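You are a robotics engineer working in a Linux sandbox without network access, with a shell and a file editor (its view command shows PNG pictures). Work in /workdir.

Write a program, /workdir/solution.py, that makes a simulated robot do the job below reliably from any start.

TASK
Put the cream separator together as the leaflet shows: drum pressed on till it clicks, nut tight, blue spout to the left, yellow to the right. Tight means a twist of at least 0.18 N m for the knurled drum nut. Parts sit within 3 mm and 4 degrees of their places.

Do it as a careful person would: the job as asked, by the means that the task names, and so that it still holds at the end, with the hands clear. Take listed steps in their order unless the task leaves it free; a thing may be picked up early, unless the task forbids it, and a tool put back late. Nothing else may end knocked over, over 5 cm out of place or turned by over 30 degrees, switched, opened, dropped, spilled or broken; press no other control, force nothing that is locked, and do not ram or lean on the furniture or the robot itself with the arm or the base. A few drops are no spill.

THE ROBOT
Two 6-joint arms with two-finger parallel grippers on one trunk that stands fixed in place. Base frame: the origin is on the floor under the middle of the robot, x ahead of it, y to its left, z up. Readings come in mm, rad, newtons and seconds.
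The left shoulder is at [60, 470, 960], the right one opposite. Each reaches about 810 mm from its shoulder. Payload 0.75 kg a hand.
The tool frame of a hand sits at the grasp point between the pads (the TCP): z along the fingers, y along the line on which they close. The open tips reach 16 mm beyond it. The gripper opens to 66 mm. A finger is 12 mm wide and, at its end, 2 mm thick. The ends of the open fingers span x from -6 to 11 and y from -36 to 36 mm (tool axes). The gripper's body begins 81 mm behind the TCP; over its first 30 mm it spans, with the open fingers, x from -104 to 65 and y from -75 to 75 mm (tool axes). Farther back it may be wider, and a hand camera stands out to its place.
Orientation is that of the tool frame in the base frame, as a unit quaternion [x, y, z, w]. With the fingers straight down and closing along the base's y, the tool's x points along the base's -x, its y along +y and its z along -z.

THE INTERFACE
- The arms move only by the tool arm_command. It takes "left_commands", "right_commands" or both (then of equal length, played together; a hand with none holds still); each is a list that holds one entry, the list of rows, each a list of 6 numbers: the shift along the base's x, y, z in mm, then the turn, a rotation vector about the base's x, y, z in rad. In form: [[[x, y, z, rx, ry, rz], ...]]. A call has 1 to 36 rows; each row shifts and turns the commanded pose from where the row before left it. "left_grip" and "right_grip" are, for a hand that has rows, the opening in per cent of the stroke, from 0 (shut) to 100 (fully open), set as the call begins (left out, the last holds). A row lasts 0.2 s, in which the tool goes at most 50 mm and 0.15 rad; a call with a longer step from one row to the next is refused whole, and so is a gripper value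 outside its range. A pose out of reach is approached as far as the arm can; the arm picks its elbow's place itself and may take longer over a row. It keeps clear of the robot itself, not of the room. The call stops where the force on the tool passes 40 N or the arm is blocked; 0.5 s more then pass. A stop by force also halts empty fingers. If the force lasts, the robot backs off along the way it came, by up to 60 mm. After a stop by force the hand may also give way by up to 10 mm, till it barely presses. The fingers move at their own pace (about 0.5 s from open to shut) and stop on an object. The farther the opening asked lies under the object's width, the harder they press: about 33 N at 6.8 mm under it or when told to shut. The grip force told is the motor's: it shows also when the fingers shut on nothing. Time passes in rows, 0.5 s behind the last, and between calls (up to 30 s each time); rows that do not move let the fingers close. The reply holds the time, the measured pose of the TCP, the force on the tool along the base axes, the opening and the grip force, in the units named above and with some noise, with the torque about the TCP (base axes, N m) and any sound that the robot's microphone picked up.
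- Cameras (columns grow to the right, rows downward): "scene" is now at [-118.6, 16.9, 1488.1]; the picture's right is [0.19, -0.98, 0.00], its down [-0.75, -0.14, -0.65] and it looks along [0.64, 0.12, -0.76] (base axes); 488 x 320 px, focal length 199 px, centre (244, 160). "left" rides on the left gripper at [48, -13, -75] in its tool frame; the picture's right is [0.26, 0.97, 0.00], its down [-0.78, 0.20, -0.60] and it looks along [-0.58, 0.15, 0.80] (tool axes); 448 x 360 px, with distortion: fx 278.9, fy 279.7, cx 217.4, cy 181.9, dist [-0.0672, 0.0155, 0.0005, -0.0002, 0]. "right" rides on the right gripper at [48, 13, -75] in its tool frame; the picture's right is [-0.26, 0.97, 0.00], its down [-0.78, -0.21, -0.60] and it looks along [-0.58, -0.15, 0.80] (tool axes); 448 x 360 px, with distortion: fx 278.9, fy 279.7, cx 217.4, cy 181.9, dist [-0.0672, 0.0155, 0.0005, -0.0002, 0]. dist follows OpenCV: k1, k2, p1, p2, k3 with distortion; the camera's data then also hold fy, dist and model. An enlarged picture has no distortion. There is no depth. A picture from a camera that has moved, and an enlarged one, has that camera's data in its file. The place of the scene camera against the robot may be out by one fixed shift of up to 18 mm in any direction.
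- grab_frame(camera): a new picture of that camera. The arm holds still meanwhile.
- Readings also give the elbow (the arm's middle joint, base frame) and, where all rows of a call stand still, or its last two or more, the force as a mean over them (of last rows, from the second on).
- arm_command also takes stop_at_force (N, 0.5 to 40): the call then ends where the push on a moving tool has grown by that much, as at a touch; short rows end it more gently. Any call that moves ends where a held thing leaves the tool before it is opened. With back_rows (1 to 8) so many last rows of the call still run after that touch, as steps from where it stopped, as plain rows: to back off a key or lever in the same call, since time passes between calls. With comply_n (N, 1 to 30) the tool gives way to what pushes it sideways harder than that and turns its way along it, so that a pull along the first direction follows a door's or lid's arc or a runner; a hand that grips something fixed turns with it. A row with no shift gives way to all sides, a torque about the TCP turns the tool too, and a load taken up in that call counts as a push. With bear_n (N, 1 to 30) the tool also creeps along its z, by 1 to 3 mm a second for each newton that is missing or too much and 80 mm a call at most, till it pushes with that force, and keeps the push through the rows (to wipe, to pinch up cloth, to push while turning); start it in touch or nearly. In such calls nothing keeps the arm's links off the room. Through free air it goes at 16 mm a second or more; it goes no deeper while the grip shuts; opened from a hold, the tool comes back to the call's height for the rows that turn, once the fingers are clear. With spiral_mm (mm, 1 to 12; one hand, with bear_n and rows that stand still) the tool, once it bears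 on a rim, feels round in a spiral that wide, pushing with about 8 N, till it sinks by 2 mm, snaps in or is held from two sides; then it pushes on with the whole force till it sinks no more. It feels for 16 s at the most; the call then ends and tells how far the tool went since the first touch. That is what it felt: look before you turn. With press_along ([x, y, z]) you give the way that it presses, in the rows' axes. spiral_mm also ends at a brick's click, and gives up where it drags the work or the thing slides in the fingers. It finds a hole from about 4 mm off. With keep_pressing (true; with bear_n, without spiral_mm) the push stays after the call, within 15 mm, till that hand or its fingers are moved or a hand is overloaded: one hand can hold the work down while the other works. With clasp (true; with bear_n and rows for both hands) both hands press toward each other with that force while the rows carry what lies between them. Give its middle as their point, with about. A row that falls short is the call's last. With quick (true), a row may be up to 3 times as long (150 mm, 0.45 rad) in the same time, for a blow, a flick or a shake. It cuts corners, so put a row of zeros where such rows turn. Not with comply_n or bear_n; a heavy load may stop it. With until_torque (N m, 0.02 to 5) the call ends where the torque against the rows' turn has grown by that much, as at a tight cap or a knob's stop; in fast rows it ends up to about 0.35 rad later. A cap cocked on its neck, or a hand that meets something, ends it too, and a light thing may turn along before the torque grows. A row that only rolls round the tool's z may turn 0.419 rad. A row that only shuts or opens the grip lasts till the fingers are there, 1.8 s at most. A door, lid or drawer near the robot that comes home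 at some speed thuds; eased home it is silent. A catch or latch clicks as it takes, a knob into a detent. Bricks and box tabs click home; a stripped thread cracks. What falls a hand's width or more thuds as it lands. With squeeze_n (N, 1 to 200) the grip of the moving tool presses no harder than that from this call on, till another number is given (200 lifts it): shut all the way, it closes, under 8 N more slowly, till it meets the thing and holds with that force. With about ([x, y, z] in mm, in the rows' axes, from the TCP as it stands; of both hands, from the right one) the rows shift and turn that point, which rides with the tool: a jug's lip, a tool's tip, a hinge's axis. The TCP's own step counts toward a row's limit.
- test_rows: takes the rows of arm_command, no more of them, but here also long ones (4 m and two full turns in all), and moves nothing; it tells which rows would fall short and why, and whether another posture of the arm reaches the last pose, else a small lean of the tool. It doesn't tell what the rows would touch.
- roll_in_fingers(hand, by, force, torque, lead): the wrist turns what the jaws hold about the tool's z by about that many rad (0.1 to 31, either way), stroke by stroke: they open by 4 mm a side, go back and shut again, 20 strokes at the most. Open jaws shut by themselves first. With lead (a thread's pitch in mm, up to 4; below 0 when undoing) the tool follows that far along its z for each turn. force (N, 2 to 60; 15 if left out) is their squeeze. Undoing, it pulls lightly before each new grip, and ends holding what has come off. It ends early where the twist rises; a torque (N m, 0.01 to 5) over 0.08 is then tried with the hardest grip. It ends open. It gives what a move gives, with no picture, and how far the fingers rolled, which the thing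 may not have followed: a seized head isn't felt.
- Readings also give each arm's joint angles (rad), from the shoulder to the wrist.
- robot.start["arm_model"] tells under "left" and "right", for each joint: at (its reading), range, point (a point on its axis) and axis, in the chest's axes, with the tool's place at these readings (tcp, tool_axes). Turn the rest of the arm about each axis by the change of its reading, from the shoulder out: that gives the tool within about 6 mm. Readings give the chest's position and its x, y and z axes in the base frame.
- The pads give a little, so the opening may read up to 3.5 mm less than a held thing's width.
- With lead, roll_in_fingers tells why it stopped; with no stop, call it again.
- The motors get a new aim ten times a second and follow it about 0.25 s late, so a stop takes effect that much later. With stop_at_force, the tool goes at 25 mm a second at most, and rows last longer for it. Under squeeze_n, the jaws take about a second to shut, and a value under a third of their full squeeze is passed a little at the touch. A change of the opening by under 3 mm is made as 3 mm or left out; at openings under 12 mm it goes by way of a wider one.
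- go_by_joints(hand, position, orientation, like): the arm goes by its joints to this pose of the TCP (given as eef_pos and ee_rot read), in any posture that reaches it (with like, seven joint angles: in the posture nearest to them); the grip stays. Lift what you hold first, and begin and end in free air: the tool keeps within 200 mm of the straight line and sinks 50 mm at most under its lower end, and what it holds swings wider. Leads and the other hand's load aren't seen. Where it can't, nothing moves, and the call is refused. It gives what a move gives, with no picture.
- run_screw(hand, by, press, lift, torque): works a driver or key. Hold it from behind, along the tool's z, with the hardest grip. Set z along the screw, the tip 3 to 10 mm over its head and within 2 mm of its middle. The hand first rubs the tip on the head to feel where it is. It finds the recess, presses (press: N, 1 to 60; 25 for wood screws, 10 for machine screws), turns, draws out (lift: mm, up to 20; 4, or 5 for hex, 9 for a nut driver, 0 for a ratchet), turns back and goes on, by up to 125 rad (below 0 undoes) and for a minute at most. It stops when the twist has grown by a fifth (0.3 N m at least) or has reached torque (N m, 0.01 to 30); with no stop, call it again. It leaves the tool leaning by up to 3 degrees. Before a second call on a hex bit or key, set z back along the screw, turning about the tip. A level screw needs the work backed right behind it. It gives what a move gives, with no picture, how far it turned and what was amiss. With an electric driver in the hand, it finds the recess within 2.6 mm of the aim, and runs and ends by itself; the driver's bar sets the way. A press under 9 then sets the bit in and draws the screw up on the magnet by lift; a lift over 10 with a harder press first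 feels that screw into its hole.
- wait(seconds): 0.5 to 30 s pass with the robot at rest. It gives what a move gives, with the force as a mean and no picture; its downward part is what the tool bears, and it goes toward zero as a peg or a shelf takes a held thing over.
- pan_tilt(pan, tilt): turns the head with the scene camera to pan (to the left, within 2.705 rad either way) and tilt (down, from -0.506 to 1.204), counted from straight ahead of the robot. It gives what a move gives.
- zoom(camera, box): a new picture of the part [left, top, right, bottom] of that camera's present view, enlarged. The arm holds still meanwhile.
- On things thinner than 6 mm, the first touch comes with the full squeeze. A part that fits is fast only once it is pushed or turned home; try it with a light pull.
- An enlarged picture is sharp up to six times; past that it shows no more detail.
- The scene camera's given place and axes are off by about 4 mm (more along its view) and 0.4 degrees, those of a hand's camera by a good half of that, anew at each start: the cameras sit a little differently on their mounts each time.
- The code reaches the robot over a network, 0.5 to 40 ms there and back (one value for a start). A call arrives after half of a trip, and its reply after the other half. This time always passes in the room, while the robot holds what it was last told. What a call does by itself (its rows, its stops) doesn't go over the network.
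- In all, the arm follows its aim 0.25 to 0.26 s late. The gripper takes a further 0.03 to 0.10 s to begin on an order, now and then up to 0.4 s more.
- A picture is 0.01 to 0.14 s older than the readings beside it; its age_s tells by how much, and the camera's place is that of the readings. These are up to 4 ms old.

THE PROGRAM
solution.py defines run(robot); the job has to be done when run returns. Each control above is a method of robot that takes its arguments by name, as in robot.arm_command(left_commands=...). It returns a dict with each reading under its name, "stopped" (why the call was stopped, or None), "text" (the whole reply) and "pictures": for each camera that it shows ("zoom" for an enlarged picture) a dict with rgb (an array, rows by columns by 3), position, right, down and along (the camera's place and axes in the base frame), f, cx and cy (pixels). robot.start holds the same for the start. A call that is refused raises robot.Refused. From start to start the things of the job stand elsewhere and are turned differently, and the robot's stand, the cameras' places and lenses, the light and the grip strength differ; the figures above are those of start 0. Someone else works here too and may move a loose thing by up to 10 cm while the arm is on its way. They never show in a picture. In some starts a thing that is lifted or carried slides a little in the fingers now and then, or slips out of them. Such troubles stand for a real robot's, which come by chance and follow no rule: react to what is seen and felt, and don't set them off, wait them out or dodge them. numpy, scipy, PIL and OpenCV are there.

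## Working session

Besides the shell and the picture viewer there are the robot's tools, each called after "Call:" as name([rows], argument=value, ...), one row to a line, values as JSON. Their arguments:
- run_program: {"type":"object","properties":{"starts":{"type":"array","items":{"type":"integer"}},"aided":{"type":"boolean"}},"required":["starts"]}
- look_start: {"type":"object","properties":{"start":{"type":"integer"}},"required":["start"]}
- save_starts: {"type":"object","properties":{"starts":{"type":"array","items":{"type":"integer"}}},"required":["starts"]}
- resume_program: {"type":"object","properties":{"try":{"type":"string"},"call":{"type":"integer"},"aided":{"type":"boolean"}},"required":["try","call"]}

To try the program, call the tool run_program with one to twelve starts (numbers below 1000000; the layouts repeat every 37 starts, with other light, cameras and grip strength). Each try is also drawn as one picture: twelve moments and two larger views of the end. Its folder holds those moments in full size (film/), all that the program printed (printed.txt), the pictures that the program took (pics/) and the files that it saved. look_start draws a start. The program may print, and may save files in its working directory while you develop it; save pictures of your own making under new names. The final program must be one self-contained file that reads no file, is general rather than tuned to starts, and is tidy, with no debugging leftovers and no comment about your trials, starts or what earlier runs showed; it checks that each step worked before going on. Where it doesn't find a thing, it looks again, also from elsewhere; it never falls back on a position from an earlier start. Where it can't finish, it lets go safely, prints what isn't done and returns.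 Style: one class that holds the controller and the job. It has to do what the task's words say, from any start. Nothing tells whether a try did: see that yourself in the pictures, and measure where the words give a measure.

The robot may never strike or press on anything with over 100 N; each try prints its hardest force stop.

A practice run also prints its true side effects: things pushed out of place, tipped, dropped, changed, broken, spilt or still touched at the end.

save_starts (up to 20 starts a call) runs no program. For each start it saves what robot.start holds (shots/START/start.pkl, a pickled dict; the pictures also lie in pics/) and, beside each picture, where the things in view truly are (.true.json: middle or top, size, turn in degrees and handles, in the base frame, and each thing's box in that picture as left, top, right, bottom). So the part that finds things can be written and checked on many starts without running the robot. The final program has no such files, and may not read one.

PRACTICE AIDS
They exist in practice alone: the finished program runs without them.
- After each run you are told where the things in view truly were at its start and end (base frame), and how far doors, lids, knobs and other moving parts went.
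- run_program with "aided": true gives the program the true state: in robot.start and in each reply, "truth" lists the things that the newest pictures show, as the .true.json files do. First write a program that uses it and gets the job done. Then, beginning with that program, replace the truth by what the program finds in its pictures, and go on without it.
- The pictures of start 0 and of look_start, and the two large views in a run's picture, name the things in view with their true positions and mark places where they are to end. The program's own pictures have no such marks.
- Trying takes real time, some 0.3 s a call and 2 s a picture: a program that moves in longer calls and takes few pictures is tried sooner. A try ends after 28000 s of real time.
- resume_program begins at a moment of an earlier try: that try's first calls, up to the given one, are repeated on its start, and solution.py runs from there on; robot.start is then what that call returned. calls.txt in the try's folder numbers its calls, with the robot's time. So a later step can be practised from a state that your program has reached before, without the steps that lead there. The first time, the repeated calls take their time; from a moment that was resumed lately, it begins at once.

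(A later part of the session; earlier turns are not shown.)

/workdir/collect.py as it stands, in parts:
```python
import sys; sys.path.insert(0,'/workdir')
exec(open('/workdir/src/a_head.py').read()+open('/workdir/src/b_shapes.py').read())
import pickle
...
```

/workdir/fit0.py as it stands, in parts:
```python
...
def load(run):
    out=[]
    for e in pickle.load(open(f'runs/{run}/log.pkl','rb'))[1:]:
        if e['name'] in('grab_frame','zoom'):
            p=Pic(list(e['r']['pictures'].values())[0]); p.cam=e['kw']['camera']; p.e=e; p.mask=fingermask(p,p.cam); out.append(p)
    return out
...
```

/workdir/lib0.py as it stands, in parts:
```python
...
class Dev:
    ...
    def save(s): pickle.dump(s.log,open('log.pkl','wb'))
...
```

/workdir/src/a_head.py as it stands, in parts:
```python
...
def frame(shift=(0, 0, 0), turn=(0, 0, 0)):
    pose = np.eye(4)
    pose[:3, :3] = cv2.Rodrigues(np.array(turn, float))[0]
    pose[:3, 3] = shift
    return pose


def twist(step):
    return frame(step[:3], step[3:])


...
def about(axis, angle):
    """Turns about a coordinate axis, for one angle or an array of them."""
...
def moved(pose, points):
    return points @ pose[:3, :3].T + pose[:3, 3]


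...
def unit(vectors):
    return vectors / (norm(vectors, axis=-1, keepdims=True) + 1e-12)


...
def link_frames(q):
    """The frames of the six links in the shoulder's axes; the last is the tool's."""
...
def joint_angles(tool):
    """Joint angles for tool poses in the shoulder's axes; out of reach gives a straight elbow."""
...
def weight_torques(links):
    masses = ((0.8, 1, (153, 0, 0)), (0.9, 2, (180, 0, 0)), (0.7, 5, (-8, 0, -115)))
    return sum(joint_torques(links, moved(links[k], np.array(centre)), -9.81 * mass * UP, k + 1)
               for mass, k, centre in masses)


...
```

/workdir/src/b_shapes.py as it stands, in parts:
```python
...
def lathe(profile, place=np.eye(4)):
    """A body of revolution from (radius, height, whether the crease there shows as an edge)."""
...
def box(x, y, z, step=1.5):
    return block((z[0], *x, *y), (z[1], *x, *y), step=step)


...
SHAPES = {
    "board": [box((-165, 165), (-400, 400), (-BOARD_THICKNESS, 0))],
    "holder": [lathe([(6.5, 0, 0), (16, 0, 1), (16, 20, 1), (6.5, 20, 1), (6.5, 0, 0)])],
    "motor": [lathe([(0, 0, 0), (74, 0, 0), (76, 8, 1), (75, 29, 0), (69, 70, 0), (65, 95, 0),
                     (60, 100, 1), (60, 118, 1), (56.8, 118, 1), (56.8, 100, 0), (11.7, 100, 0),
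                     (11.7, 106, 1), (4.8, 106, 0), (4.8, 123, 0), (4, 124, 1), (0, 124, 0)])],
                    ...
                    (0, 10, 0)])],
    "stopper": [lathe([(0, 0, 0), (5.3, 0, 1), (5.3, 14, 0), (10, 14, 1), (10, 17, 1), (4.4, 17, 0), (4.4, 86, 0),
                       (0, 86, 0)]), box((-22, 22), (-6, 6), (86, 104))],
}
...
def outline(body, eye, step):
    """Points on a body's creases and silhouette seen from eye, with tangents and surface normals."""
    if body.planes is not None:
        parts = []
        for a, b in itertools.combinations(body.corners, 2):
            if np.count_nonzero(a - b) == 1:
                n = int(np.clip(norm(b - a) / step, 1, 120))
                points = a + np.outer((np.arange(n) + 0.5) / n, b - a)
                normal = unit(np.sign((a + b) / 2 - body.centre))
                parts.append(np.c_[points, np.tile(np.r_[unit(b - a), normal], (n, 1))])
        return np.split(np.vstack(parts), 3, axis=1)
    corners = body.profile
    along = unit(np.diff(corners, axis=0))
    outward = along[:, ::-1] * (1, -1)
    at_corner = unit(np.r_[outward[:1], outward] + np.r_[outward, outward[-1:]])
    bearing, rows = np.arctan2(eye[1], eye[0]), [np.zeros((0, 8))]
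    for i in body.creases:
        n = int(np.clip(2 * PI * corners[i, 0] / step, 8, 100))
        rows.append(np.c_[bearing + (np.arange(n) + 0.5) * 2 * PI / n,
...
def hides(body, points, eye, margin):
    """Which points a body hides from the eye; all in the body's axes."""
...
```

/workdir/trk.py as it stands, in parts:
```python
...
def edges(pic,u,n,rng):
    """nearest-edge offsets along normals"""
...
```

```bash
cd /workdir; ls runs/013_start1/pics | tr '\n' ' '; cat > mosaic.py <<'E'
import glob,json,numpy as np,cv2
from PIL import Image
def tiles(run):
    out=[]
    for f in sorted(glob.glob(f'/workdir/runs/{run}/pics/*_zoom.png'))[:6]:
        d=json.load(open(f[:-3]+'json')); d['rgb']=np.array(Image.open(f).convert('RGB')); out.append(d)
    return out
def mosaic(run):
    t=tiles(run); d=dict(t[0]); d['rgb']=np.vstack([np.hstack([x['rgb'] for x in t[i:i+3]]) for i in (0,3)]); return d
if __name__=='__main__':
    import sys
    ims=[cv2.resize(mosaic(r)['rgb'],None,fx=.5,fy=.5,interpolation=cv2.INTER_AREA) for r in sys.argv[1:]]
    Image.fromarray(np.vstack([np.hstack(ims[i:i+2]) for i in range(0,len(ims),2)])).save('v/a.png')
    print([(t['f'],t['cx'],t['cy']) for t in tiles(sys.argv[1])])
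E
python mosaic.py 013_start{1,7,9,14,17,20,25,35}
```

```text
000_left.json 000_left.png 000_right.json 000_right.png 000_scene.json 000_scene.png 005_scene.json 005_scene.png 006_zoom.json 006_zoom.png 007_zoom.json 007_zoom.png 008_zoom.json 008_zoom.png 009_zoom.json 009_zoom.png 010_zoom.json 010_zoom.png 011_zoom.json 011_zoom.png [(739.1, 732.0, 360.0), (739.1, 244.0, 360.0), (739.1, -244.0, 360.0), (739.1, 732.0, 40.0), (739.1, 244.0, 40.0), (739.1, -244.0, 40.0)]
```

View /workdir/v/a.png

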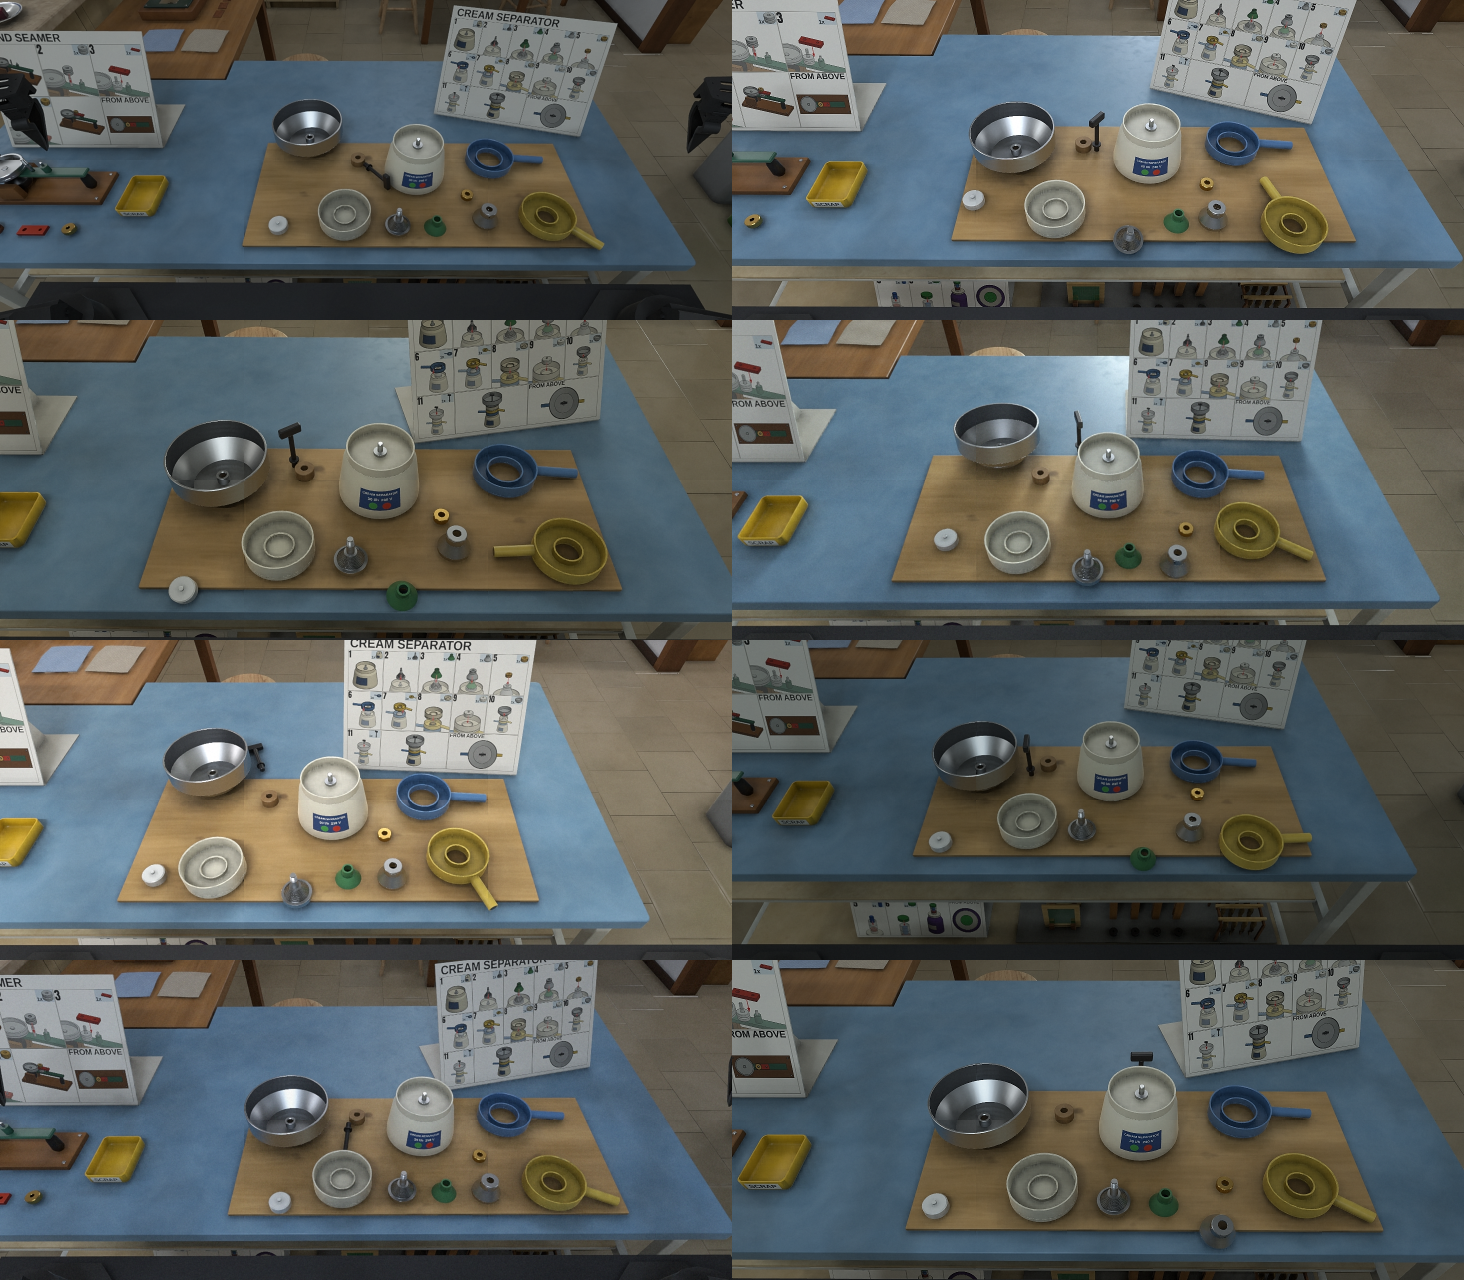

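```bash
cd /workdir; cat > src/c_pictures.py <<'E'
# ---------------------------------------------------------------- pictures

def picture(camera, shot):
    """A camera's picture with its lens data and a field that holds the direction of its edges."""
    given = frame(shot["position"], Rotation.from_matrix(
        np.c_[shot["right"], shot["down"], shot["along"]]).as_rotvec())
    rgb = np.ascontiguousarray(shot["rgb"][..., :3])
    tones = np.sqrt(rgb.astype(np.float32) / 255 + 0.02)
    tones = cv2.GaussianBlur(2 * tones - tones.mean(2, keepdims=True), (0, 0), 0.8)
    smooth = cv2.GaussianBlur(tones, (0, 0), 0.6)
    slope = (cv2.Sobel(smooth, -1, 1, 0) + 1j * cv2.Sobel(smooth, -1, 0, 1)) / 8
    field = (slope ** 2).sum(2)
    power, across = abs(field), np.angle(field) / 2
    rows, columns = np.indices(power.shape, np.float32)
    noise = np.sqrt(np.median(power[power > 0])) if power.any() else 1.0
    for side in (1, -1):
        field *= power >= cv2.remap(power, columns + side * np.cos(across), rows + side * np.sin(across),
                                    cv2.INTER_LINEAR)
    return Record(camera=camera, given=given, rgb=rgb, tones=tones, noise=noise, blurred={},
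                  field=(field / (power + (4 * noise) ** 2)).astype(np.complex64),
                  size=np.array(power.shape[::-1]), bend=shot.get("dist", (0, 0))[:2],
                  focal=np.array([shot["f"], shot.get("fy", shot["f"])]),
                  centre=np.array([shot["cx"], shot["cy"]]) - 0.5)


def project(pic, points):
    flat = points[..., :2] / np.maximum(points[..., 2:], 1)
    square = np.minimum((flat ** 2).sum(-1, keepdims=True), 2)
    return flat * (1 + pic.bend[0] * square + pic.bend[1] * square ** 2) * pic.focal + pic.centre


def in_picture(pic, points):
    pixels = project(pic, points)
    return (points[:, 2] > 25) & ((pixels > 3) & (pixels < pic.size - 4)).all(1)


def trace(pic, camera, points, tangents):
    """Pixels of outline points, the outline's normals there, and the pixels' rate per mm of shift."""
    local = moved(inv(camera), points)
    pixels = project(pic, local)
    rates = np.stack([project(pic, local + 0.01 * axis) - pixels for axis in camera[:3, :3]], -1) / 0.01
    along = unit((rates @ tangents[..., None])[..., 0])
    return pixels, along[:, ::-1] * (1, -1), rates


def agreement(pic, pixels, normals, blur):
    """How well edges run along outlines, summed over their points; pixels is points x 2 x trials."""
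    if blur not in pic.blurred:
        pairs = pic.field.view(np.float32).reshape(pic.field.shape + (2,))
        field = (cv2.GaussianBlur(pairs, (0, 0), blur) * np.float32(2.5 * blur)).view(np.complex64)[..., 0]
        field[[0, -1]] = field[:, [0, -1]] = 0
        pic.blurred[blur] = (field / np.maximum(abs(field), 1)).ravel()
    columns, rows = ((pixels[:, k] + 0.5).astype(np.int32).clip(0, pic.size[k] - 1) for k in (0, 1))
    wanted = ((normals[:, 0] - 1j * normals[:, 1]) ** 2).astype(np.complex64)
    return (wanted @ pic.blurred[blur][rows * pic.size[0] + columns]).real


def nearest_edges(pic, pixels, normals, reach):
    """The distance along each normal to the likeliest edge, and how clear that edge is."""
    offsets = np.arange(-int(reach) - 2, int(reach) + 2.01, 0.5)
    line = pixels[:, None] + offsets[:, None] * normals[:, None]
    aside = 1.5 * normals[:, None, ::-1] * (1, -1)
    before, middle, after = (cv2.remap(pic.tones, (line + k * aside).astype(np.float32), None, cv2.INTER_LINEAR,
                                       borderMode=cv2.BORDER_REPLICATE) for k in (-1, 0, 1))
    profile = (before + middle + after) / 3
    slope = norm(profile[:, 2:] - profile[:, :-2], axis=2)
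    left, peak, right, offsets = slope[:, :-2], slope[:, 1:-1], slope[:, 2:], offsets[2:-2]
    crosswise = norm(after - before, axis=2)[:, 2:-2] / 3
    clear = peak / (peak + 4 * pic.noise) * (
        (peak >= left) & (peak > right) & (peak > 2.5 * pic.noise) & (peak > 2 * crosswise))
    best = np.arange(len(pixels)), (clear * np.exp(-(offsets / reach) ** 2)).argmax(1)
    shift = 0.25 * (left[best] - right[best]) / (left[best] - 2 * peak[best] + right[best] - 1e-9)
    return offsets[best[1]] + shift.clip(-0.25, 0.25), clear[best]


def unhidden(points, eye, obstacles):
    seen = np.ones(len(points), bool)
    for body, to_body, margin in obstacles:
        if seen.any():
            seen[seen] = ~hides(body, moved(to_body, points[seen]), moved(to_body, eye), margin)
    return seen


def as_obstacles(name, pose):
    return [(body, inv(pose @ body.place), 0.0) for body in SHAPES[name]]


def visible_outline(pic, camera, name, pose, obstacles, spacing=5):
    """The outline points of a part that a camera sees, and their tangents, in the part's axes."""
    eye, found = moved(inv(pose), camera[:3, 3]), []
    for body in SHAPES[name]:
        step = spacing * norm(eye - moved(body.place, body.centre)) / pic.focal[0]
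        points, tangents, normals = outline(body, moved(inv(body.place), eye), step)
        found.append(np.c_[moved(body.place, points), tangents @ body.place[:3, :3].T,
                           moved(body.place, points + 0.4 * normals)])
    found = np.vstack(found)
    found = found[in_picture(pic, moved(inv(camera) @ pose, found[:, :3]))]
    found = found[unhidden(moved(pose, found[:, 6:]), camera[:3, 3], obstacles)]
    return found[:, :3], found[:, 3:6]


E
cat > src/e_state.py <<'E'
class Assembler:
    """The controller and the job."""

    def __init__(self, robot):
        self.robot = robot
        self.random = np.random.default_rng(0)
        keys = ["scene", *itertools.product(SIDE, ARM_ERRORS), *SHAPES]
        self.slot = {key: slice(6 * i, 6 * i + 6) for i, key in enumerate(keys)}
        self.state = np.zeros(6 * len(keys))
        self.cov = np.diag(np.r_[SCENE_ERROR, np.tile(np.ravel(list(ARM_ERRORS.values())), 2),
                                 np.zeros(6 * len(SHAPES))] ** 2)
        self.anchor = {}        # part -> (frame that its error counts in, its pose in that frame)
        self.held = {}          # part -> hand
        self.seated = []
        self.white = np.ones(3)
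        self.read(robot.start)
        self.looked_from = dict(self.q)
        self.aim = {hand: self.command_for(hand, self.q[hand]) for hand in SIDE}
        self.trim = {hand: np.zeros(6) for hand in SIDE}
        self.opening = {hand: self.now[hand + "_gripper_width"] for hand in SIDE}

    # ------------------------------------------------------------ what is believed

    def read(self, reply):
        self.now = reply
        self.reading = {hand: frame(reply[hand + "_eef_pos"],
                                    Rotation.from_quat(reply[hand + "_ee_rot"]).as_rotvec()) for hand in SIDE}
        self.q = {hand: joint_angles(inv(frame(SHOULDERS[hand])) @ self.reading[hand]) for hand in SIDE}

    def error(self, key, state=None):
        return (self.state if state is None else state)[self.slot[key]]

    def links(self, hand, q=None, state=None):
        """The true poses of an arm's links at the given joint readings."""
        base = frame(SHOULDERS[hand]) @ twist(self.error((hand, "base"), state))
        links = [base @ link for link in link_frames(
            (self.q[hand] if q is None else q) + self.error((hand, "joints"), state))]
        return links[:5] + [links[5] @ twist(self.error((hand, "slack"), state))]

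    def tool(self, hand, state=None):
        return self.links(hand, state=state)[5]

    def solve(self, hand, tools):
        """The joint readings at which the tool truly has the given poses."""
        base = frame(SHOULDERS[hand]) @ twist(self.error((hand, "base")))
        q = joint_angles(inv(base) @ tools @ inv(twist(self.error((hand, "slack")))))
        q[..., 2] = np.where(q[..., 2] < ELBOW_BEND + 0.1, 0, q[..., 2])
        return q - self.error((hand, "joints"))

    def camera(self, pic, state=None):
        if pic.camera == "scene":
            return pic.given @ twist(self.error("scene", state))
        return (self.tool(pic.camera, state) @ inv(self.reading[pic.camera]) @ pic.given
                @ twist(self.error((pic.camera, "mount"), state)))

    def pose(self, name, state=None):
        pivot, rest = self.anchor[name]
        carrier = self.tool(self.held[name], state) if name in self.held else np.eye(4)
        return carrier @ pivot @ twist(self.error(name, state)) @ rest

    def assume(self, name, pose, spread, hand=None):
        """Begins a new belief about a part: resting, or riding with a hand (spread in tool axes)."""
        self.forget(name)
        if hand:
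            self.held[name] = hand
            self.anchor[name] = np.eye(4), inv(self.tool(hand)) @ pose
        else:
            pivot = frame(moved(pose, SHAPES[name][0].centre))
            self.anchor[name] = pivot, inv(pivot) @ pose
        self.cov[self.slot[name], self.slot[name]] = np.diag(np.square(spread))

    def forget(self, name):
        self.held.pop(name, None)
        self.anchor.pop(name, None)
        self.state[self.slot[name]] = self.cov[self.slot[name]] = self.cov[:, self.slot[name]] = 0

    def arm_bodies(self, hand, q=None, width=None):
        """The bodies of an arm with their poses, the two fingers first."""
        links = self.links(hand, q)
        half = (self.now[hand + "_gripper_width"] if width is None else width) / 2
        fingers = [(FINGER, links[5] @ np.diag([1, side, 1, 1]) @ frame((0, half, 0))) for side in (1, -1)]
        return (fingers + [(body, links[5]) for body in PALM + [CAMERA_CASE[hand]]]
                + [(ARM_LINK, links[1]), (ARM_LINK, links[2])])

    def obstacles(self, pic, state=None):
        """Everything that may hide something from a picture's camera."""
        found = [entry for name in self.anchor for entry in as_obstacles(name, self.pose(name, state))]
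        for hand in SIDE:
            shift = np.eye(4) if state is None else self.tool(hand, state) @ inv(self.tool(hand))
            bodies = self.arm_bodies(hand)[:2 if hand == pic.camera else None]
            found += [(body, inv(shift @ pose), 2.5 if body is FINGER else 5.0) for body, pose in bodies]
        return found

E
cat > src/f_fit.py <<'E'
    # ------------------------------------------------------------ fitting shapes to pictures

    def sensitivity(self, pose_of, keys, state):
        """How a pose shifts and turns in the room with each entry of the state."""
        rates, back = np.zeros((6, len(state))), inv(pose_of(state))
        for key in keys:
            for i in range(self.slot[key].start, self.slot[key].stop):
                change = pose_of(state + 1e-6 * (np.arange(len(state)) == i)) @ back - np.eye(4)
                rates[:, i] = change[(0, 1, 2, 2, 0, 1), (3, 3, 3, 1, 2, 0)] / 1e-6
        return rates

    def views(self, pics, names, state):
        """One record for each part in each picture: its visible outline and what moves it there."""
        def arm(hand):
            return [(hand, kind) for kind in ARM_ERRORS] if hand in SIDE else []

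        found, part_rates = [], {}
        for pic in pics:
            camera, obstacles = self.camera(pic, state), self.obstacles(pic, state)
            camera_rates = self.sensitivity(lambda s: self.camera(pic, s), arm(pic.camera) or ["scene"], state)
            for name in names:
                pose = self.pose(name, state)
                points, tangents = visible_outline(pic, camera, name, pose, obstacles)
                if len(points) < 8:
                    continue
                if name not in part_rates:
                    part_rates[name] = self.sensitivity(lambda s: self.pose(name, s),
                                                        [name] + arm(self.held.get(name)), state)
                scale = pic.focal[0] / np.median(norm(moved(pose, points) - camera[:3, 3], axis=1))
                found.append(Record(pic=pic, name=name, points=points, tangents=tangents, scale=scale,
                                    rates=part_rates[name] - camera_rates, quality=0.0))
        return found

    def traced(self, view, state):
        """A view's pixels and normals, and the pixels' rates with the part's shift and turn."""
        pose = self.pose(view.name, state)
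        points = moved(pose, view.points)
        pixels, normals, rates = trace(view.pic, self.camera(view.pic, state), points,
                                       view.tangents @ pose[:3, :3].T)
        return pixels, normals, np.concatenate([rates, np.cross(points[:, None], rates)], -1)

    def search(self, views, state):
        """Samples the state within its uncertainty for the one whose outlines lie best on edges."""
        values, vectors = np.linalg.eigh(self.cov)
        root = vectors * np.sqrt(values.clip(0))
        every, parts = 1 + sum(len(view.points) for view in views) // 300, []
        for view in views:
            pixels, normals, rates = (array[::every] for array in self.traced(view, state))
            parts.append((view.pic, pixels, normals, rates @ (view.rates @ root)))
        across = np.vstack([(normals[..., None] * rates).sum(1) for _, _, normals, rates in parts])
        _, sway, ways = np.linalg.svd(across / np.sqrt(len(across)), full_matrices=False)
        if sway[0] < 1.5:
            return state
        ways, sway = ways[sway > 0.4][:10], sway[sway > 0.4][:10]
        blur = 2 ** int(np.clip(np.log2(sway[0] / 2.5), 1, 3))
        trials = self.random.normal(size=(int(np.clip(300 * np.prod(np.maximum(sway / blur, 1)), 600, 12000)),
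                                          len(sway))) * 1.2
        while True:
            trials = trials.astype(np.float32)
            score = sum(agreement(pic, (rates @ ways.T).astype(np.float32) @ trials.T
                                  + pixels[..., None].astype(np.float32), normals, max(blur, 1.2))
                        for pic, pixels, normals, rates in parts) / len(across) - 0.004 * (trials ** 2).sum(1)
            best = trials[np.argsort(-score)[:25]]
            if blur < 1:
                return state + root @ ways.T @ best[0]
            spread = np.minimum(0.6 * blur / sway, 0.6)
            trials = np.vstack([best] + [best + spread * self.random.normal(size=best.shape) for _ in range(30)])
            blur /= 1.7

    def refine(self, views, state):
        """Pulls the outlines on to the nearest edges; gives the new state and what was learnt."""
        size = len(state)
        for reach in (3.5, 2.5, 2.0):
            rows = []
            for view in views:
                pixels, normals, rates = self.traced(view, state)
                coarse = max(1.0, 0.4 * view.scale)
                gaps, clear = nearest_edges(view.pic, pixels, normals, reach * coarse)
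                rows.append((view, (normals[..., None] * rates).sum(1), gaps, clear, coarse))
            start = state
            for _ in range(3):
                information, pull = np.zeros((size, size)), np.zeros(size)
                for view, rates, gaps, clear, coarse in rows:
                    rest = (gaps - rates @ (view.rates @ (state - start))) / coarse
                    view.quality = np.mean((clear > 0) * np.exp(-rest ** 2))
                    weights = (clear / (1 + (rest / (0.3 * reach)) ** 2) ** 2 * min(1, 30 / len(gaps))
                               / (0.3 ** 2 + (0.2 * view.scale) ** 2))
                    own = rates.T @ (rates * weights[:, None])
                    information += view.rates.T @ own @ view.rates
                    pull += view.rates.T @ (rates.T @ (weights * gaps) + own @ (view.rates @ (start - self.state)))
                state = self.state + np.linalg.solve(np.eye(size) + self.cov @ information, self.cov @ pull)
        return state, information

    def fit(self, pics, names):
        """Updates the belief from the parts that match their pictures; gives all the views."""
        views = self.views(pics, names, self.state)
        if not views:
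            return views
        state = self.search(views, self.state)
        if state is not self.state:
            views = self.views(pics, names, state)
        state, information = self.refine(views, state)
        good = [view for view in views if view.quality > MATCHED]
        if good:
            if len(good) < len(views):
                state, information = self.refine(good, state)
            cov = np.linalg.solve(np.eye(len(state)) + self.cov @ information, self.cov)
            self.state, self.cov = state, (cov + cov.T) / 2
        return views

E
cat > src/d_consts.py <<'E'
# ---------------------------------------------------------------- the job

SCENE_ERROR = (12, 12, 12, 0.008, 0.008, 0.008)
ARM_ERRORS = {"joints": (0.025, 0.025, 0.025, 0.06, 0.06, 0.06), "base": (15, 15, 12, 0.01, 0.01, 0.01),
              "mount": (2.5, 2.5, 2.5, 0.004, 0.004, 0.004), "slack": (0.6, 0.6, 0.6, 0.003, 0.003, 0.003)}
MATCHED = 0.4           # share of an outline that has to lie on edges


E
cat > src/h_motion.py <<'E'
    def command_for(self, hand, q, sense=0.0):
        """The pose to command so that the soft joints, moving in the given sense, rest at q."""
        torques = weight_torques(link_frames(q))
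        play = JOINT_PLAY + (0, 0.001 * abs(torques[1]), 0, 0, 0, 0)
        return frame(SHOULDERS[hand]) @ link_frames(q - JOINT_GIVE * torques + play * sense)[5]

E
cat > build.py <<'E'
import glob
def build():
    s=''.join(open(f).read() for f in sorted(glob.glob('/workdir/src/*.py')))
    open('/workdir/sep.py','w').write(s)
if __name__=='__main__': build()
E
cat > off.py <<'E'
"""offline helpers"""
import sys; sys.path.insert(0,'/workdir')
import build; build.build()
from sep import *
import sep,pickle,json,glob,time
from PIL import Image
from mosaic import mosaic
np.set_printoptions(precision=2,suppress=True,linewidth=220)
NAMES={'separator motor':'motor','separator drum':'drum','dividing cone':'cone','drum cover':'cover','knurled drum nut':'nut','skim milk spout':'blue spout','cream spout':'yellow spout','float chamber':'chamber','milk float':'float','separator bowl':'bowl','milk stopper':'stopper','dairy board':'board'}
def things(s): return {NAMES[t['name']]:t for t in json.load(open(f'/workdir/shots/{s%37}/pics/000_scene.true.json'))['things'] if t['name'] in NAMES}
def true_pose(n,t):
    P=frame([*t['centre'][:2],t['foot_top_z'][0]],(0,0,np.radians(t['yaw'])))
    if n=='board': return frame([*t['centre'][:2],758])
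    return P@frame((0,{'blue spout':40.5,'yellow spout':33}.get(n,0),0))
def fake(s,cls=None):
    st=pickle.load(open(f'/workdir/shots/{s%37}/start.pkl','rb')); a=(cls or Assembler)(Record(start=st))
    for h in SIDE: a.q[h]=np.array([.25*SIDE[h],-.55,1.95,0,1.6,0]); a.reading[h]=a.tool(h)
    return a
def overlay(a,pic,names=None,sc=1,col=(255,0,0)):
    im=cv2.resize(pic.rgb,None,fx=sc,fy=sc,interpolation=cv2.INTER_CUBIC)
    for v in a.views([pic],names or list(a.anchor),a.state):
        for p in (a.traced(v,a.state)[0]+.5)*sc-.5: cv2.circle(im,tuple(np.round(p*16).astype(int)),int(10*sc**.5),col,-1,cv2.LINE_AA,4)
    return im
def sheet(ims,fn='/workdir/v/a.png',cols=3):
    h=max(i.shape[0] for i in ims); w=max(i.shape[1] for i in ims); M=np.zeros((h*((len(ims)+cols-1)//cols),w*min(cols,len(ims)),3),np.uint8)
    for k,i in enumerate(ims): M[(k//cols)*h:(k//cols)*h+i.shape[0],(k%cols)*w:(k%cols)*w+i.shape[1]]=i
    Image.fromarray(M).save(fn)
E
cat > t1.py <<'E'
from off import *
ims=[]; COL={}
for s in (1,7,9,14,17,20,25,28,31,33,35,36):
    a=fake(s); t=time.time(); pic=picture('scene',mosaic(f'013_start{s}')); t1=time.time(); th=things(s)
    flat=[n for n in th if th[n]['tilt']==0]
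    for n in flat: a.assume(n,true_pose(n,th[n]),[.5,.5,0,0,0,.01*(n!='board')])
    v=a.fit([pic],flat); t2=time.time()
    a.assume('holder',true_pose('motor',th['motor'])@frame((-125,40,0)),[20,20,0,0,0,0]); v+=a.fit([pic],['holder'])
    print(s,'%.2f %.2f'%(t1-t,t2-t1),a.error('scene')*[1,1,1,57,57,57],' '.join(f'{x.name[:3]}{x.quality:.2f}' for x in v),(a.pose('holder')-a.pose('motor'))[:3,3])
    cam=a.camera(pic); ob=a.obstacles(pic)
    for n in a.anchor:
        P=a.pose(n); X=moved(P,np.vstack([b.skin for b in SHAPES[n]])); X=X[::len(X)//600+1]; X=X+unit(cam[:3,3]-X)*1.; X=X[in_picture(pic,moved(inv(cam),X))]; X=X[unhidden(X,cam[:3,3],ob)]
        u=project(pic,moved(inv(cam),X)).round().astype(int); COL.setdefault(n,{})[s]=np.median(pic.rgb[u[:,1],u[:,0]],0)
    if s in(9,17): ims.append(overlay(a,pic))
for n in COL:
    r=np.array([np.log(COL[n][s]/COL['motor'][s]) for s in COL[n]]); f=np.c_[r.mean(1),r[:,0]-r[:,2],r[:,1]-(r[:,0]+r[:,2])/2]; print(n,f.mean(0),f.std(0),f.min(0),f.max(0))
sheet(ims,cols=1)
E
python t1.py
```

```text
1 0.15 0.12 [ 3.84  7.58  1.36  0.19 -0.21 -0.24] con0.56 cov0.73 blu0.68 yel0.84 cha0.84 flo0.64 bow0.81 dru0.75 nut0.81 mot0.87 boa0.69 hol0.29 [ 39.69 125.03   0.  ]
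7 0.13 0.16 [ 7.61  0.49 15.11  0.44  0.31 -0.33] con0.77 cov0.80 blu0.72 yel0.83 cha0.84 flo0.70 bow0.77 sto0.42 nut0.82 mot0.92 boa0.72 hol0.34 [ 39.67 124.94   0.  ]
9 0.14 0.16 [-0.88  7.65 -5.76 -0.02  0.09 -0.24] cov0.75 blu0.73 yel0.78 cha0.79 bow0.75 sto0.48 dru0.75 nut0.80 mot0.88 boa0.67 hol0.24 [ 39.57 124.96   0.  ]
14 0.14 0.15 [-0.9   8.7  -1.48  0.2   0.22 -0.15] con0.74 cov0.69 blu0.69 yel0.84 cha0.83 flo0.58 sto0.45 dru0.79 nut0.78 mot0.87 boa0.72 hol0.25 [ 39.82 124.88   0.  ]
17 0.13 0.16 [-1.97  4.31  6.05  0.21 -0.03  0.06] con0.86 cov0.68 blu0.71 yel0.85 cha0.82 flo0.69 bow0.79 dru0.65 nut0.82 mot0.88 boa0.73 hol0.37 [ 39.78 124.93   0.  ]
20 0.14 0.16 [ 0.79  1.05  9.17 -0.23 -0.18  0.08] cov0.72 blu0.67 yel0.85 cha0.84 flo0.66 bow0.76 sto0.52 dru0.77 nut0.79 mot0.90 boa0.70 hol0.34 [ 39.68 125.01   0.  ]
25 0.14 0.16 [ 3.3   5.85  2.44  0.17 -0.13  0.18] con0.68 cov0.72 blu0.71 yel0.83 cha0.84 flo0.60 bow0.79 dru0.77 nut0.79 mot0.89 boa0.67 hol0.34 [ 39.63 125.02   0.  ]
28 0.13 0.17 [-4.86  5.62 -1.06  0.12 -0.09  0.22] cov0.71 blu0.70 yel0.81 cha0.81 flo0.66 bow0.72 sto0.46 dru0.77 nut0.78 mot0.90 boa0.71 hol0.10 [ 39.61 125.07   0.  ]
31 0.14 0.18 [-1.53  7.56 12.01 -0.37 -0.12  0.23] con0.79 cov0.61 blu0.70 yel0.88 cha0.83 bow0.71 sto0.35 dru0.78 nut0.84 mot0.89 boa0.70 hol0.35 [ 39.72 124.93   0.  ]
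33 0.13 0.14 [ 1.29 -1.15  2.47  0.61  0.15 -0.1 ] cov0.75 blu0.70 yel0.85 cha0.86 flo0.61 bow0.76 sto0.45 dru0.73 nut0.82 mot0.88 boa0.73 hol0.37 [ 39.8  124.98   0.  ]
35 0.14 0.16 [ 2.91 -0.52  7.54 -0.15 -0.31 -0.14] con0.77 blu0.70 yel0.80 cha0.80 flo0.73 bow0.73 sto0.56 dru0.76 nut0.64 mot0.89 boa0.72 hol0.30 [ 39.57 125.08   0.  ]
36 0.14 0.16 [ 3.46 -2.89 -1.73  0.16 -0.46 -0.28] con0.83 blu0.72 yel0.81 cha0.81 flo0.76 bow0.74 sto0.48 dru0.77 nut0.73 mot0.89 boa0.69 hol0.34 [ 39.6  125.01   0.  ]
cone [-0.88 -0.21  0.4 ] [0.07 0.03 0.03] [-0.97 -0.28  0.36] [-0.75 -0.15  0.45]
cover [-0.62  0.15  0.01] [0.05 0.12 0.02] [-0.67 -0.06 -0.04] [-0.52  0.29  0.04]
blue spout [-0.75 -0.62 -0.06] [0.03 0.02 0.01] [-0.79 -0.65 -0.07] [-0.7  -0.58 -0.03]
yellow spout [-0.66  0.9   0.32] [0.05 0.04 0.02] [-0.74  0.84  0.29] [-0.55  0.97  0.35]
chamber [-0.15 -0.02  0.01] [0.05 0.01 0.01] [-0.23 -0.05 -0.01] [-0.07 -0.    0.02]
float [ 0.16 -0.12 -0.03] [0.04 0.01 0.01] [ 0.09 -0.13 -0.04] [ 0.21 -0.09 -0.02]
bowl [-0.56 -0.04 -0.  ] [0.04 0.04 0.03] [-0.62 -0.11 -0.04] [-0.49  0.02  0.06]
drum [-0.69 -0.   -0.03] [0.08 0.09 0.02] [-0.82 -0.18 -0.05] [-0.58  0.12  0.01]
nut [-0.68  0.82  0.18] [0.14 0.11 0.04] [-0.81  0.7   0.12] [-0.3   1.06  0.28]
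motor [0. 0. 0.] [0. 0. 0.] [0. 0. 0.] [0. 0. 0.]
board [-0.34  0.44  0.05] [0.03 0.02 0.01] [-0.4   0.4   0.04] [-0.29  0.47  0.07]
holder [-0.33  0.34  0.01] [0.12 0.07 0.02] [-0.49  0.16 -0.03] [-0.06  0.44  0.03]
stopper [-1.31 -0.12 -0.03] [0.25 0.21 0.02] [-1.55 -0.39 -0.06] [-0.67  0.25  0.01]
```

```bash
cd /workdir; cat > t2.py <<'E'
from off import *
ims=[]
for s in (1,7,9,17,25,28,31,33):
    a=fake(s); pic=picture('scene',mosaic(f'013_start{s}')); th=things(s)
    flat=[n for n in th if th[n]['tilt']==0]
    for n in flat: a.assume(n,true_pose(n,th[n]),[.5,.5,0,0,0,.01*(n!='board')])
    a.fit([pic],flat); a.assume('holder',true_pose('motor',th['motor'])@frame((-125,40,0)),[0]*6)
    u=project(pic,moved(inv(a.camera(pic)),np.array(th['stopper']['centre']))).astype(int); im=overlay(a,pic,sc=3)
    ims.append(im[3*u[1]-170:3*u[1]+170,3*u[0]-180:3*u[0]+180]); print(s,th['stopper'])
sheet(ims,cols=4)
E
python t2.py
```

```text
1 {'name': 'milk stopper', 'centre': [502.0, -28.0, 774.0], 'size': [44.0, 20.0, 104.0], 'yaw': 36.0, 'tilt': 80, 'foot_top_z': [743.0, 804.0], 'box': [223, 172, 237, 185]}
7 {'name': 'milk stopper', 'centre': [597.0, -11.0, 810.0], 'size': [44.0, 20.0, 104.0], 'yaw': -38.0, 'tilt': 0, 'foot_top_z': [758.0, 862.0], 'box': [215, 126, 223, 147]}
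9 {'name': 'milk stopper', 'centre': [578.0, 142.0, 810.0], 'size': [44.0, 20.0, 104.0], 'yaw': -56.0, 'tilt': 0, 'foot_top_z': [758.0, 862.0], 'box': [213, 94, 222, 114]}
17 {'name': 'milk stopper', 'centre': [704.0, 273.0, 759.0], 'size': [44.0, 20.0, 104.0], 'yaw': -68.0, 'tilt': 93, 'foot_top_z': [746.0, 771.0], 'box': [211, 133, 218, 147]}
25 {'name': 'milk stopper', 'centre': [483.0, 43.0, 767.0], 'size': [44.0, 20.0, 104.0], 'yaw': -94.0, 'tilt': 93, 'foot_top_z': [754.0, 779.0], 'box': [216, 154, 220, 169]}
28 {'name': 'milk stopper', 'centre': [578.0, 61.0, 810.0], 'size': [44.0, 20.0, 104.0], 'yaw': -135.0, 'tilt': 0, 'foot_top_z': [758.0, 862.0], 'box': [213, 92, 220, 115]}
31 {'name': 'milk stopper', 'centre': [643.0, -84.0, 802.0], 'size': [44.0, 20.0, 104.0], 'yaw': 25.0, 'tilt': 0, 'foot_top_z': [750.0, 854.0], 'box': [238, 144, 244, 157]}
33 {'name': 'milk stopper', 'centre': [689.0, 53.0, 802.0], 'size': [44.0, 20.0, 104.0], 'yaw': 56.0, 'tilt': 0, 'foot_top_z': [750.0, 854.0]}
```

View /workdir/v/a.png

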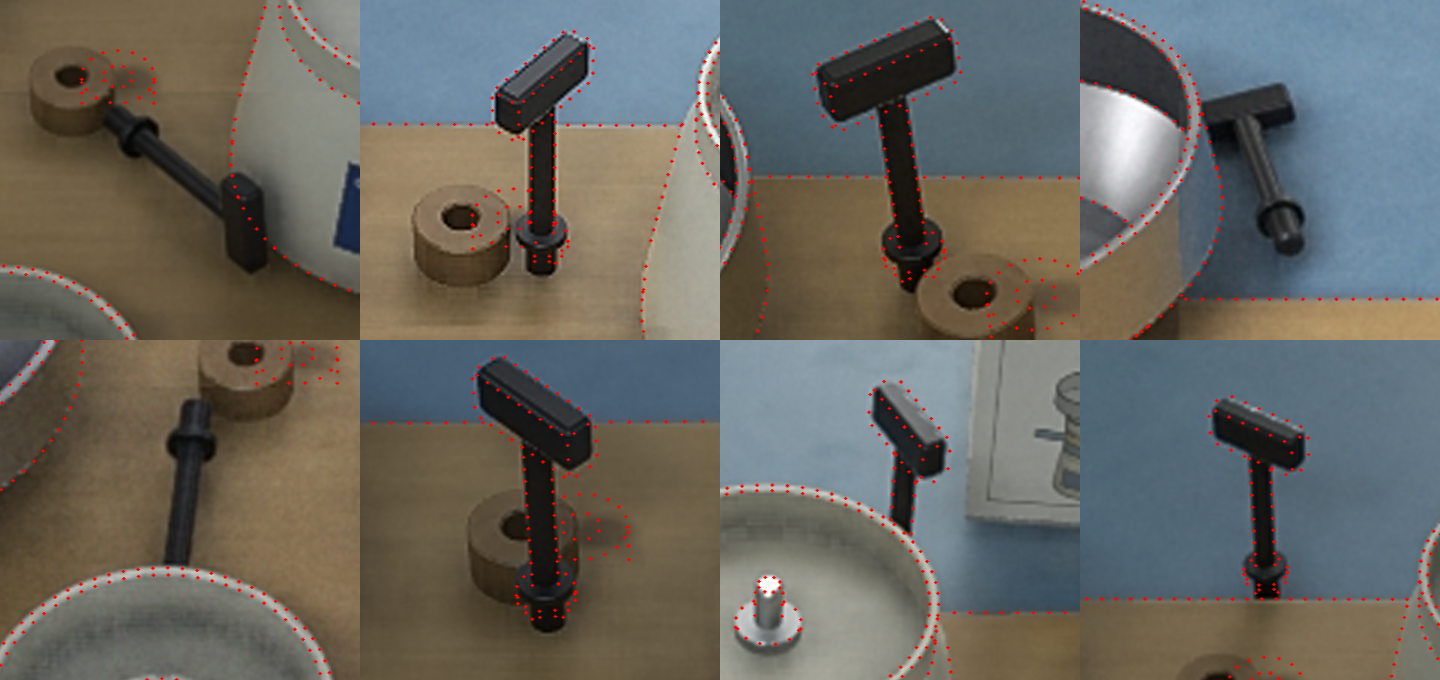

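```bash
cd /workdir; python - <<'E'
import re
s=open('src/b_shapes.py').read()
old=s[s.index("        parts = []\n        for a, b in itertools"):s.index("        return np.split(np.vstack(parts), 3, axis=1)")]
new='''        parts = [np.zeros((0, 9))]
        for a, b in itertools.combinations(body.corners, 2):
            outward = np.sign((a + b) / 2 - body.centre) * (a == b)
            if np.count_nonzero(outward) == 2 and np.count_nonzero(outward * (eye - a) > 0) == 1:
                n = int(np.clip(norm(b - a) / step, 1, 120))
                points = a + np.outer((np.arange(n) + 0.5) / n, b - a)
                parts.append(np.c_[points, np.tile(np.r_[unit(b - a), unit(outward)], (n, 1))])
'''
s=s.replace(old,new).replace("box((-22, 22), (-6, 6), (86, 104))","box((-21.5, 21.5), (-5.3, 5.3), (88.5, 103.5))").replace("(4.4, 86, 0),\n                       (0, 86, 0)","(4.4, 89, 0),\n                       (0, 89, 0)")
open('src/b_shapes.py','w').write(s)
E
cat > t3.py <<'E'
from off import *
from scipy.optimize import least_squares
A={}
for s in (1,7,9,14,17,20,25,28,31,33,35,36):
    a=fake(s); pic=picture('scene',mosaic(f'013_start{s}')); th=things(s)
    flat=[n for n in th if th[n]['tilt']==0]
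    for n in flat: a.assume(n,true_pose(n,th[n]),[.5,.5,0,0,0,.01*(n!='board')])
    v=a.fit([pic],flat); a.assume('holder',true_pose('motor',th['motor'])@frame((-143,40,0)),[8,8,0,0,0,0]); v+=a.fit([pic],['holder']); A[s]=a,pic
    print(s,' '.join(f'{x.name[:3]}{x.quality:.2f}' for x in v if x.name in('holder','stopper','board')),(a.pose('holder')-a.pose('motor'))[:2,3],end=' | ')
a,pic=A[1]; U=np.array([(455,5),(617,23),(581,134),(434,114)])*2.
def res(x):
    P=frame((x[0],x[1],750),(0,0,x[2]))@about(1,x[3]); X=moved(P,np.array([(0,x[4]/2,x[5]),(0,-x[4]/2,x[5]),(0,-x[4]/2,0),(0,x[4]/2,0)]))
    return (project(pic,moved(inv(a.camera(pic)),X))-U).ravel()
r=least_squares(res,[750,-400,0,0,380,270]); print(r.x,r.fun)
def scan(name,make,x0,steps):
    def score(x):
        SHAPES[name]=make(x); t=0
        for a,pic in A.values():
            if name in a.anchor:
                for v in a.views([pic],[name],a.state): a.refine([v],a.state); t+=v.quality
        return t
    x=np.array(x0,float); b=score(x)
    for it in range(4):
        for i in range(len(x)):
            for sg in(1,-1):
                y=x.copy(); y[i]+=sg*steps/(1+it); c=score(y)
                if c>b: x,b=y,c
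    print(name,x,b)
scan('holder',lambda x:[lathe([(x[0],0,0),(x[1],0,1),(x[1],x[2],1),(x[0],x[2],1),(x[0],0,0)])],[6.5,16,20],.8)
scan('stopper',lambda x:[lathe([(0,0,0),(x[0],0,1),(x[0],x[1],0),(10,x[1],1),(10,x[2],1),(x[3],x[2],0),(x[3],89,0),(0,89,0)]),box((-x[4],x[4]),(-x[5],x[5]),(x[6],x[7]))],[5.3,14,17,4.4,21.5,5.3,88.5,103.5],.7)
E
python t3.py
```

```text
1 boa0.92 hol0.34 [ 39.81 143.02] | 7 sto0.65 boa0.89 hol0.34 [ 39.76 142.94] | 9 sto0.69 boa0.86 hol0.26 [ 39.74 142.93] | 14 sto0.72 boa0.87 hol0.30 [ 39.83 142.96] | 17 boa0.92 hol0.38 [ 39.89 142.91] | 20 sto0.69 boa0.89 hol0.36 [ 39.8  142.98] | 25 boa0.91 hol0.33 [ 39.72 143.06] | 28 sto0.67 boa0.85 hol0.45 [ 39.28 148.38] | 31 sto0.80 boa0.88 hol0.34 [ 39.8  142.97] | 33 sto0.64 boa0.90 hol0.32 [ 39.87 143.  ] | 35 sto0.93 boa0.89 hol0.33 [ 39.67 142.9 ] | 36 sto0.67 boa0.84 hol0.24 [ 39.78 142.99] | [ 722.83 -418.72   -0.23    0.53  423.47  302.83] [-1.44  1.03  0.13 -1.19 -0.26  1.7   1.71 -1.54]
holder [ 6.57 17.67 20.53] 7.107814866952187
stopper [  5.65  14.76  18.46   4.52  21.09   5.3   88.09 103.15] 6.949278389659619
```

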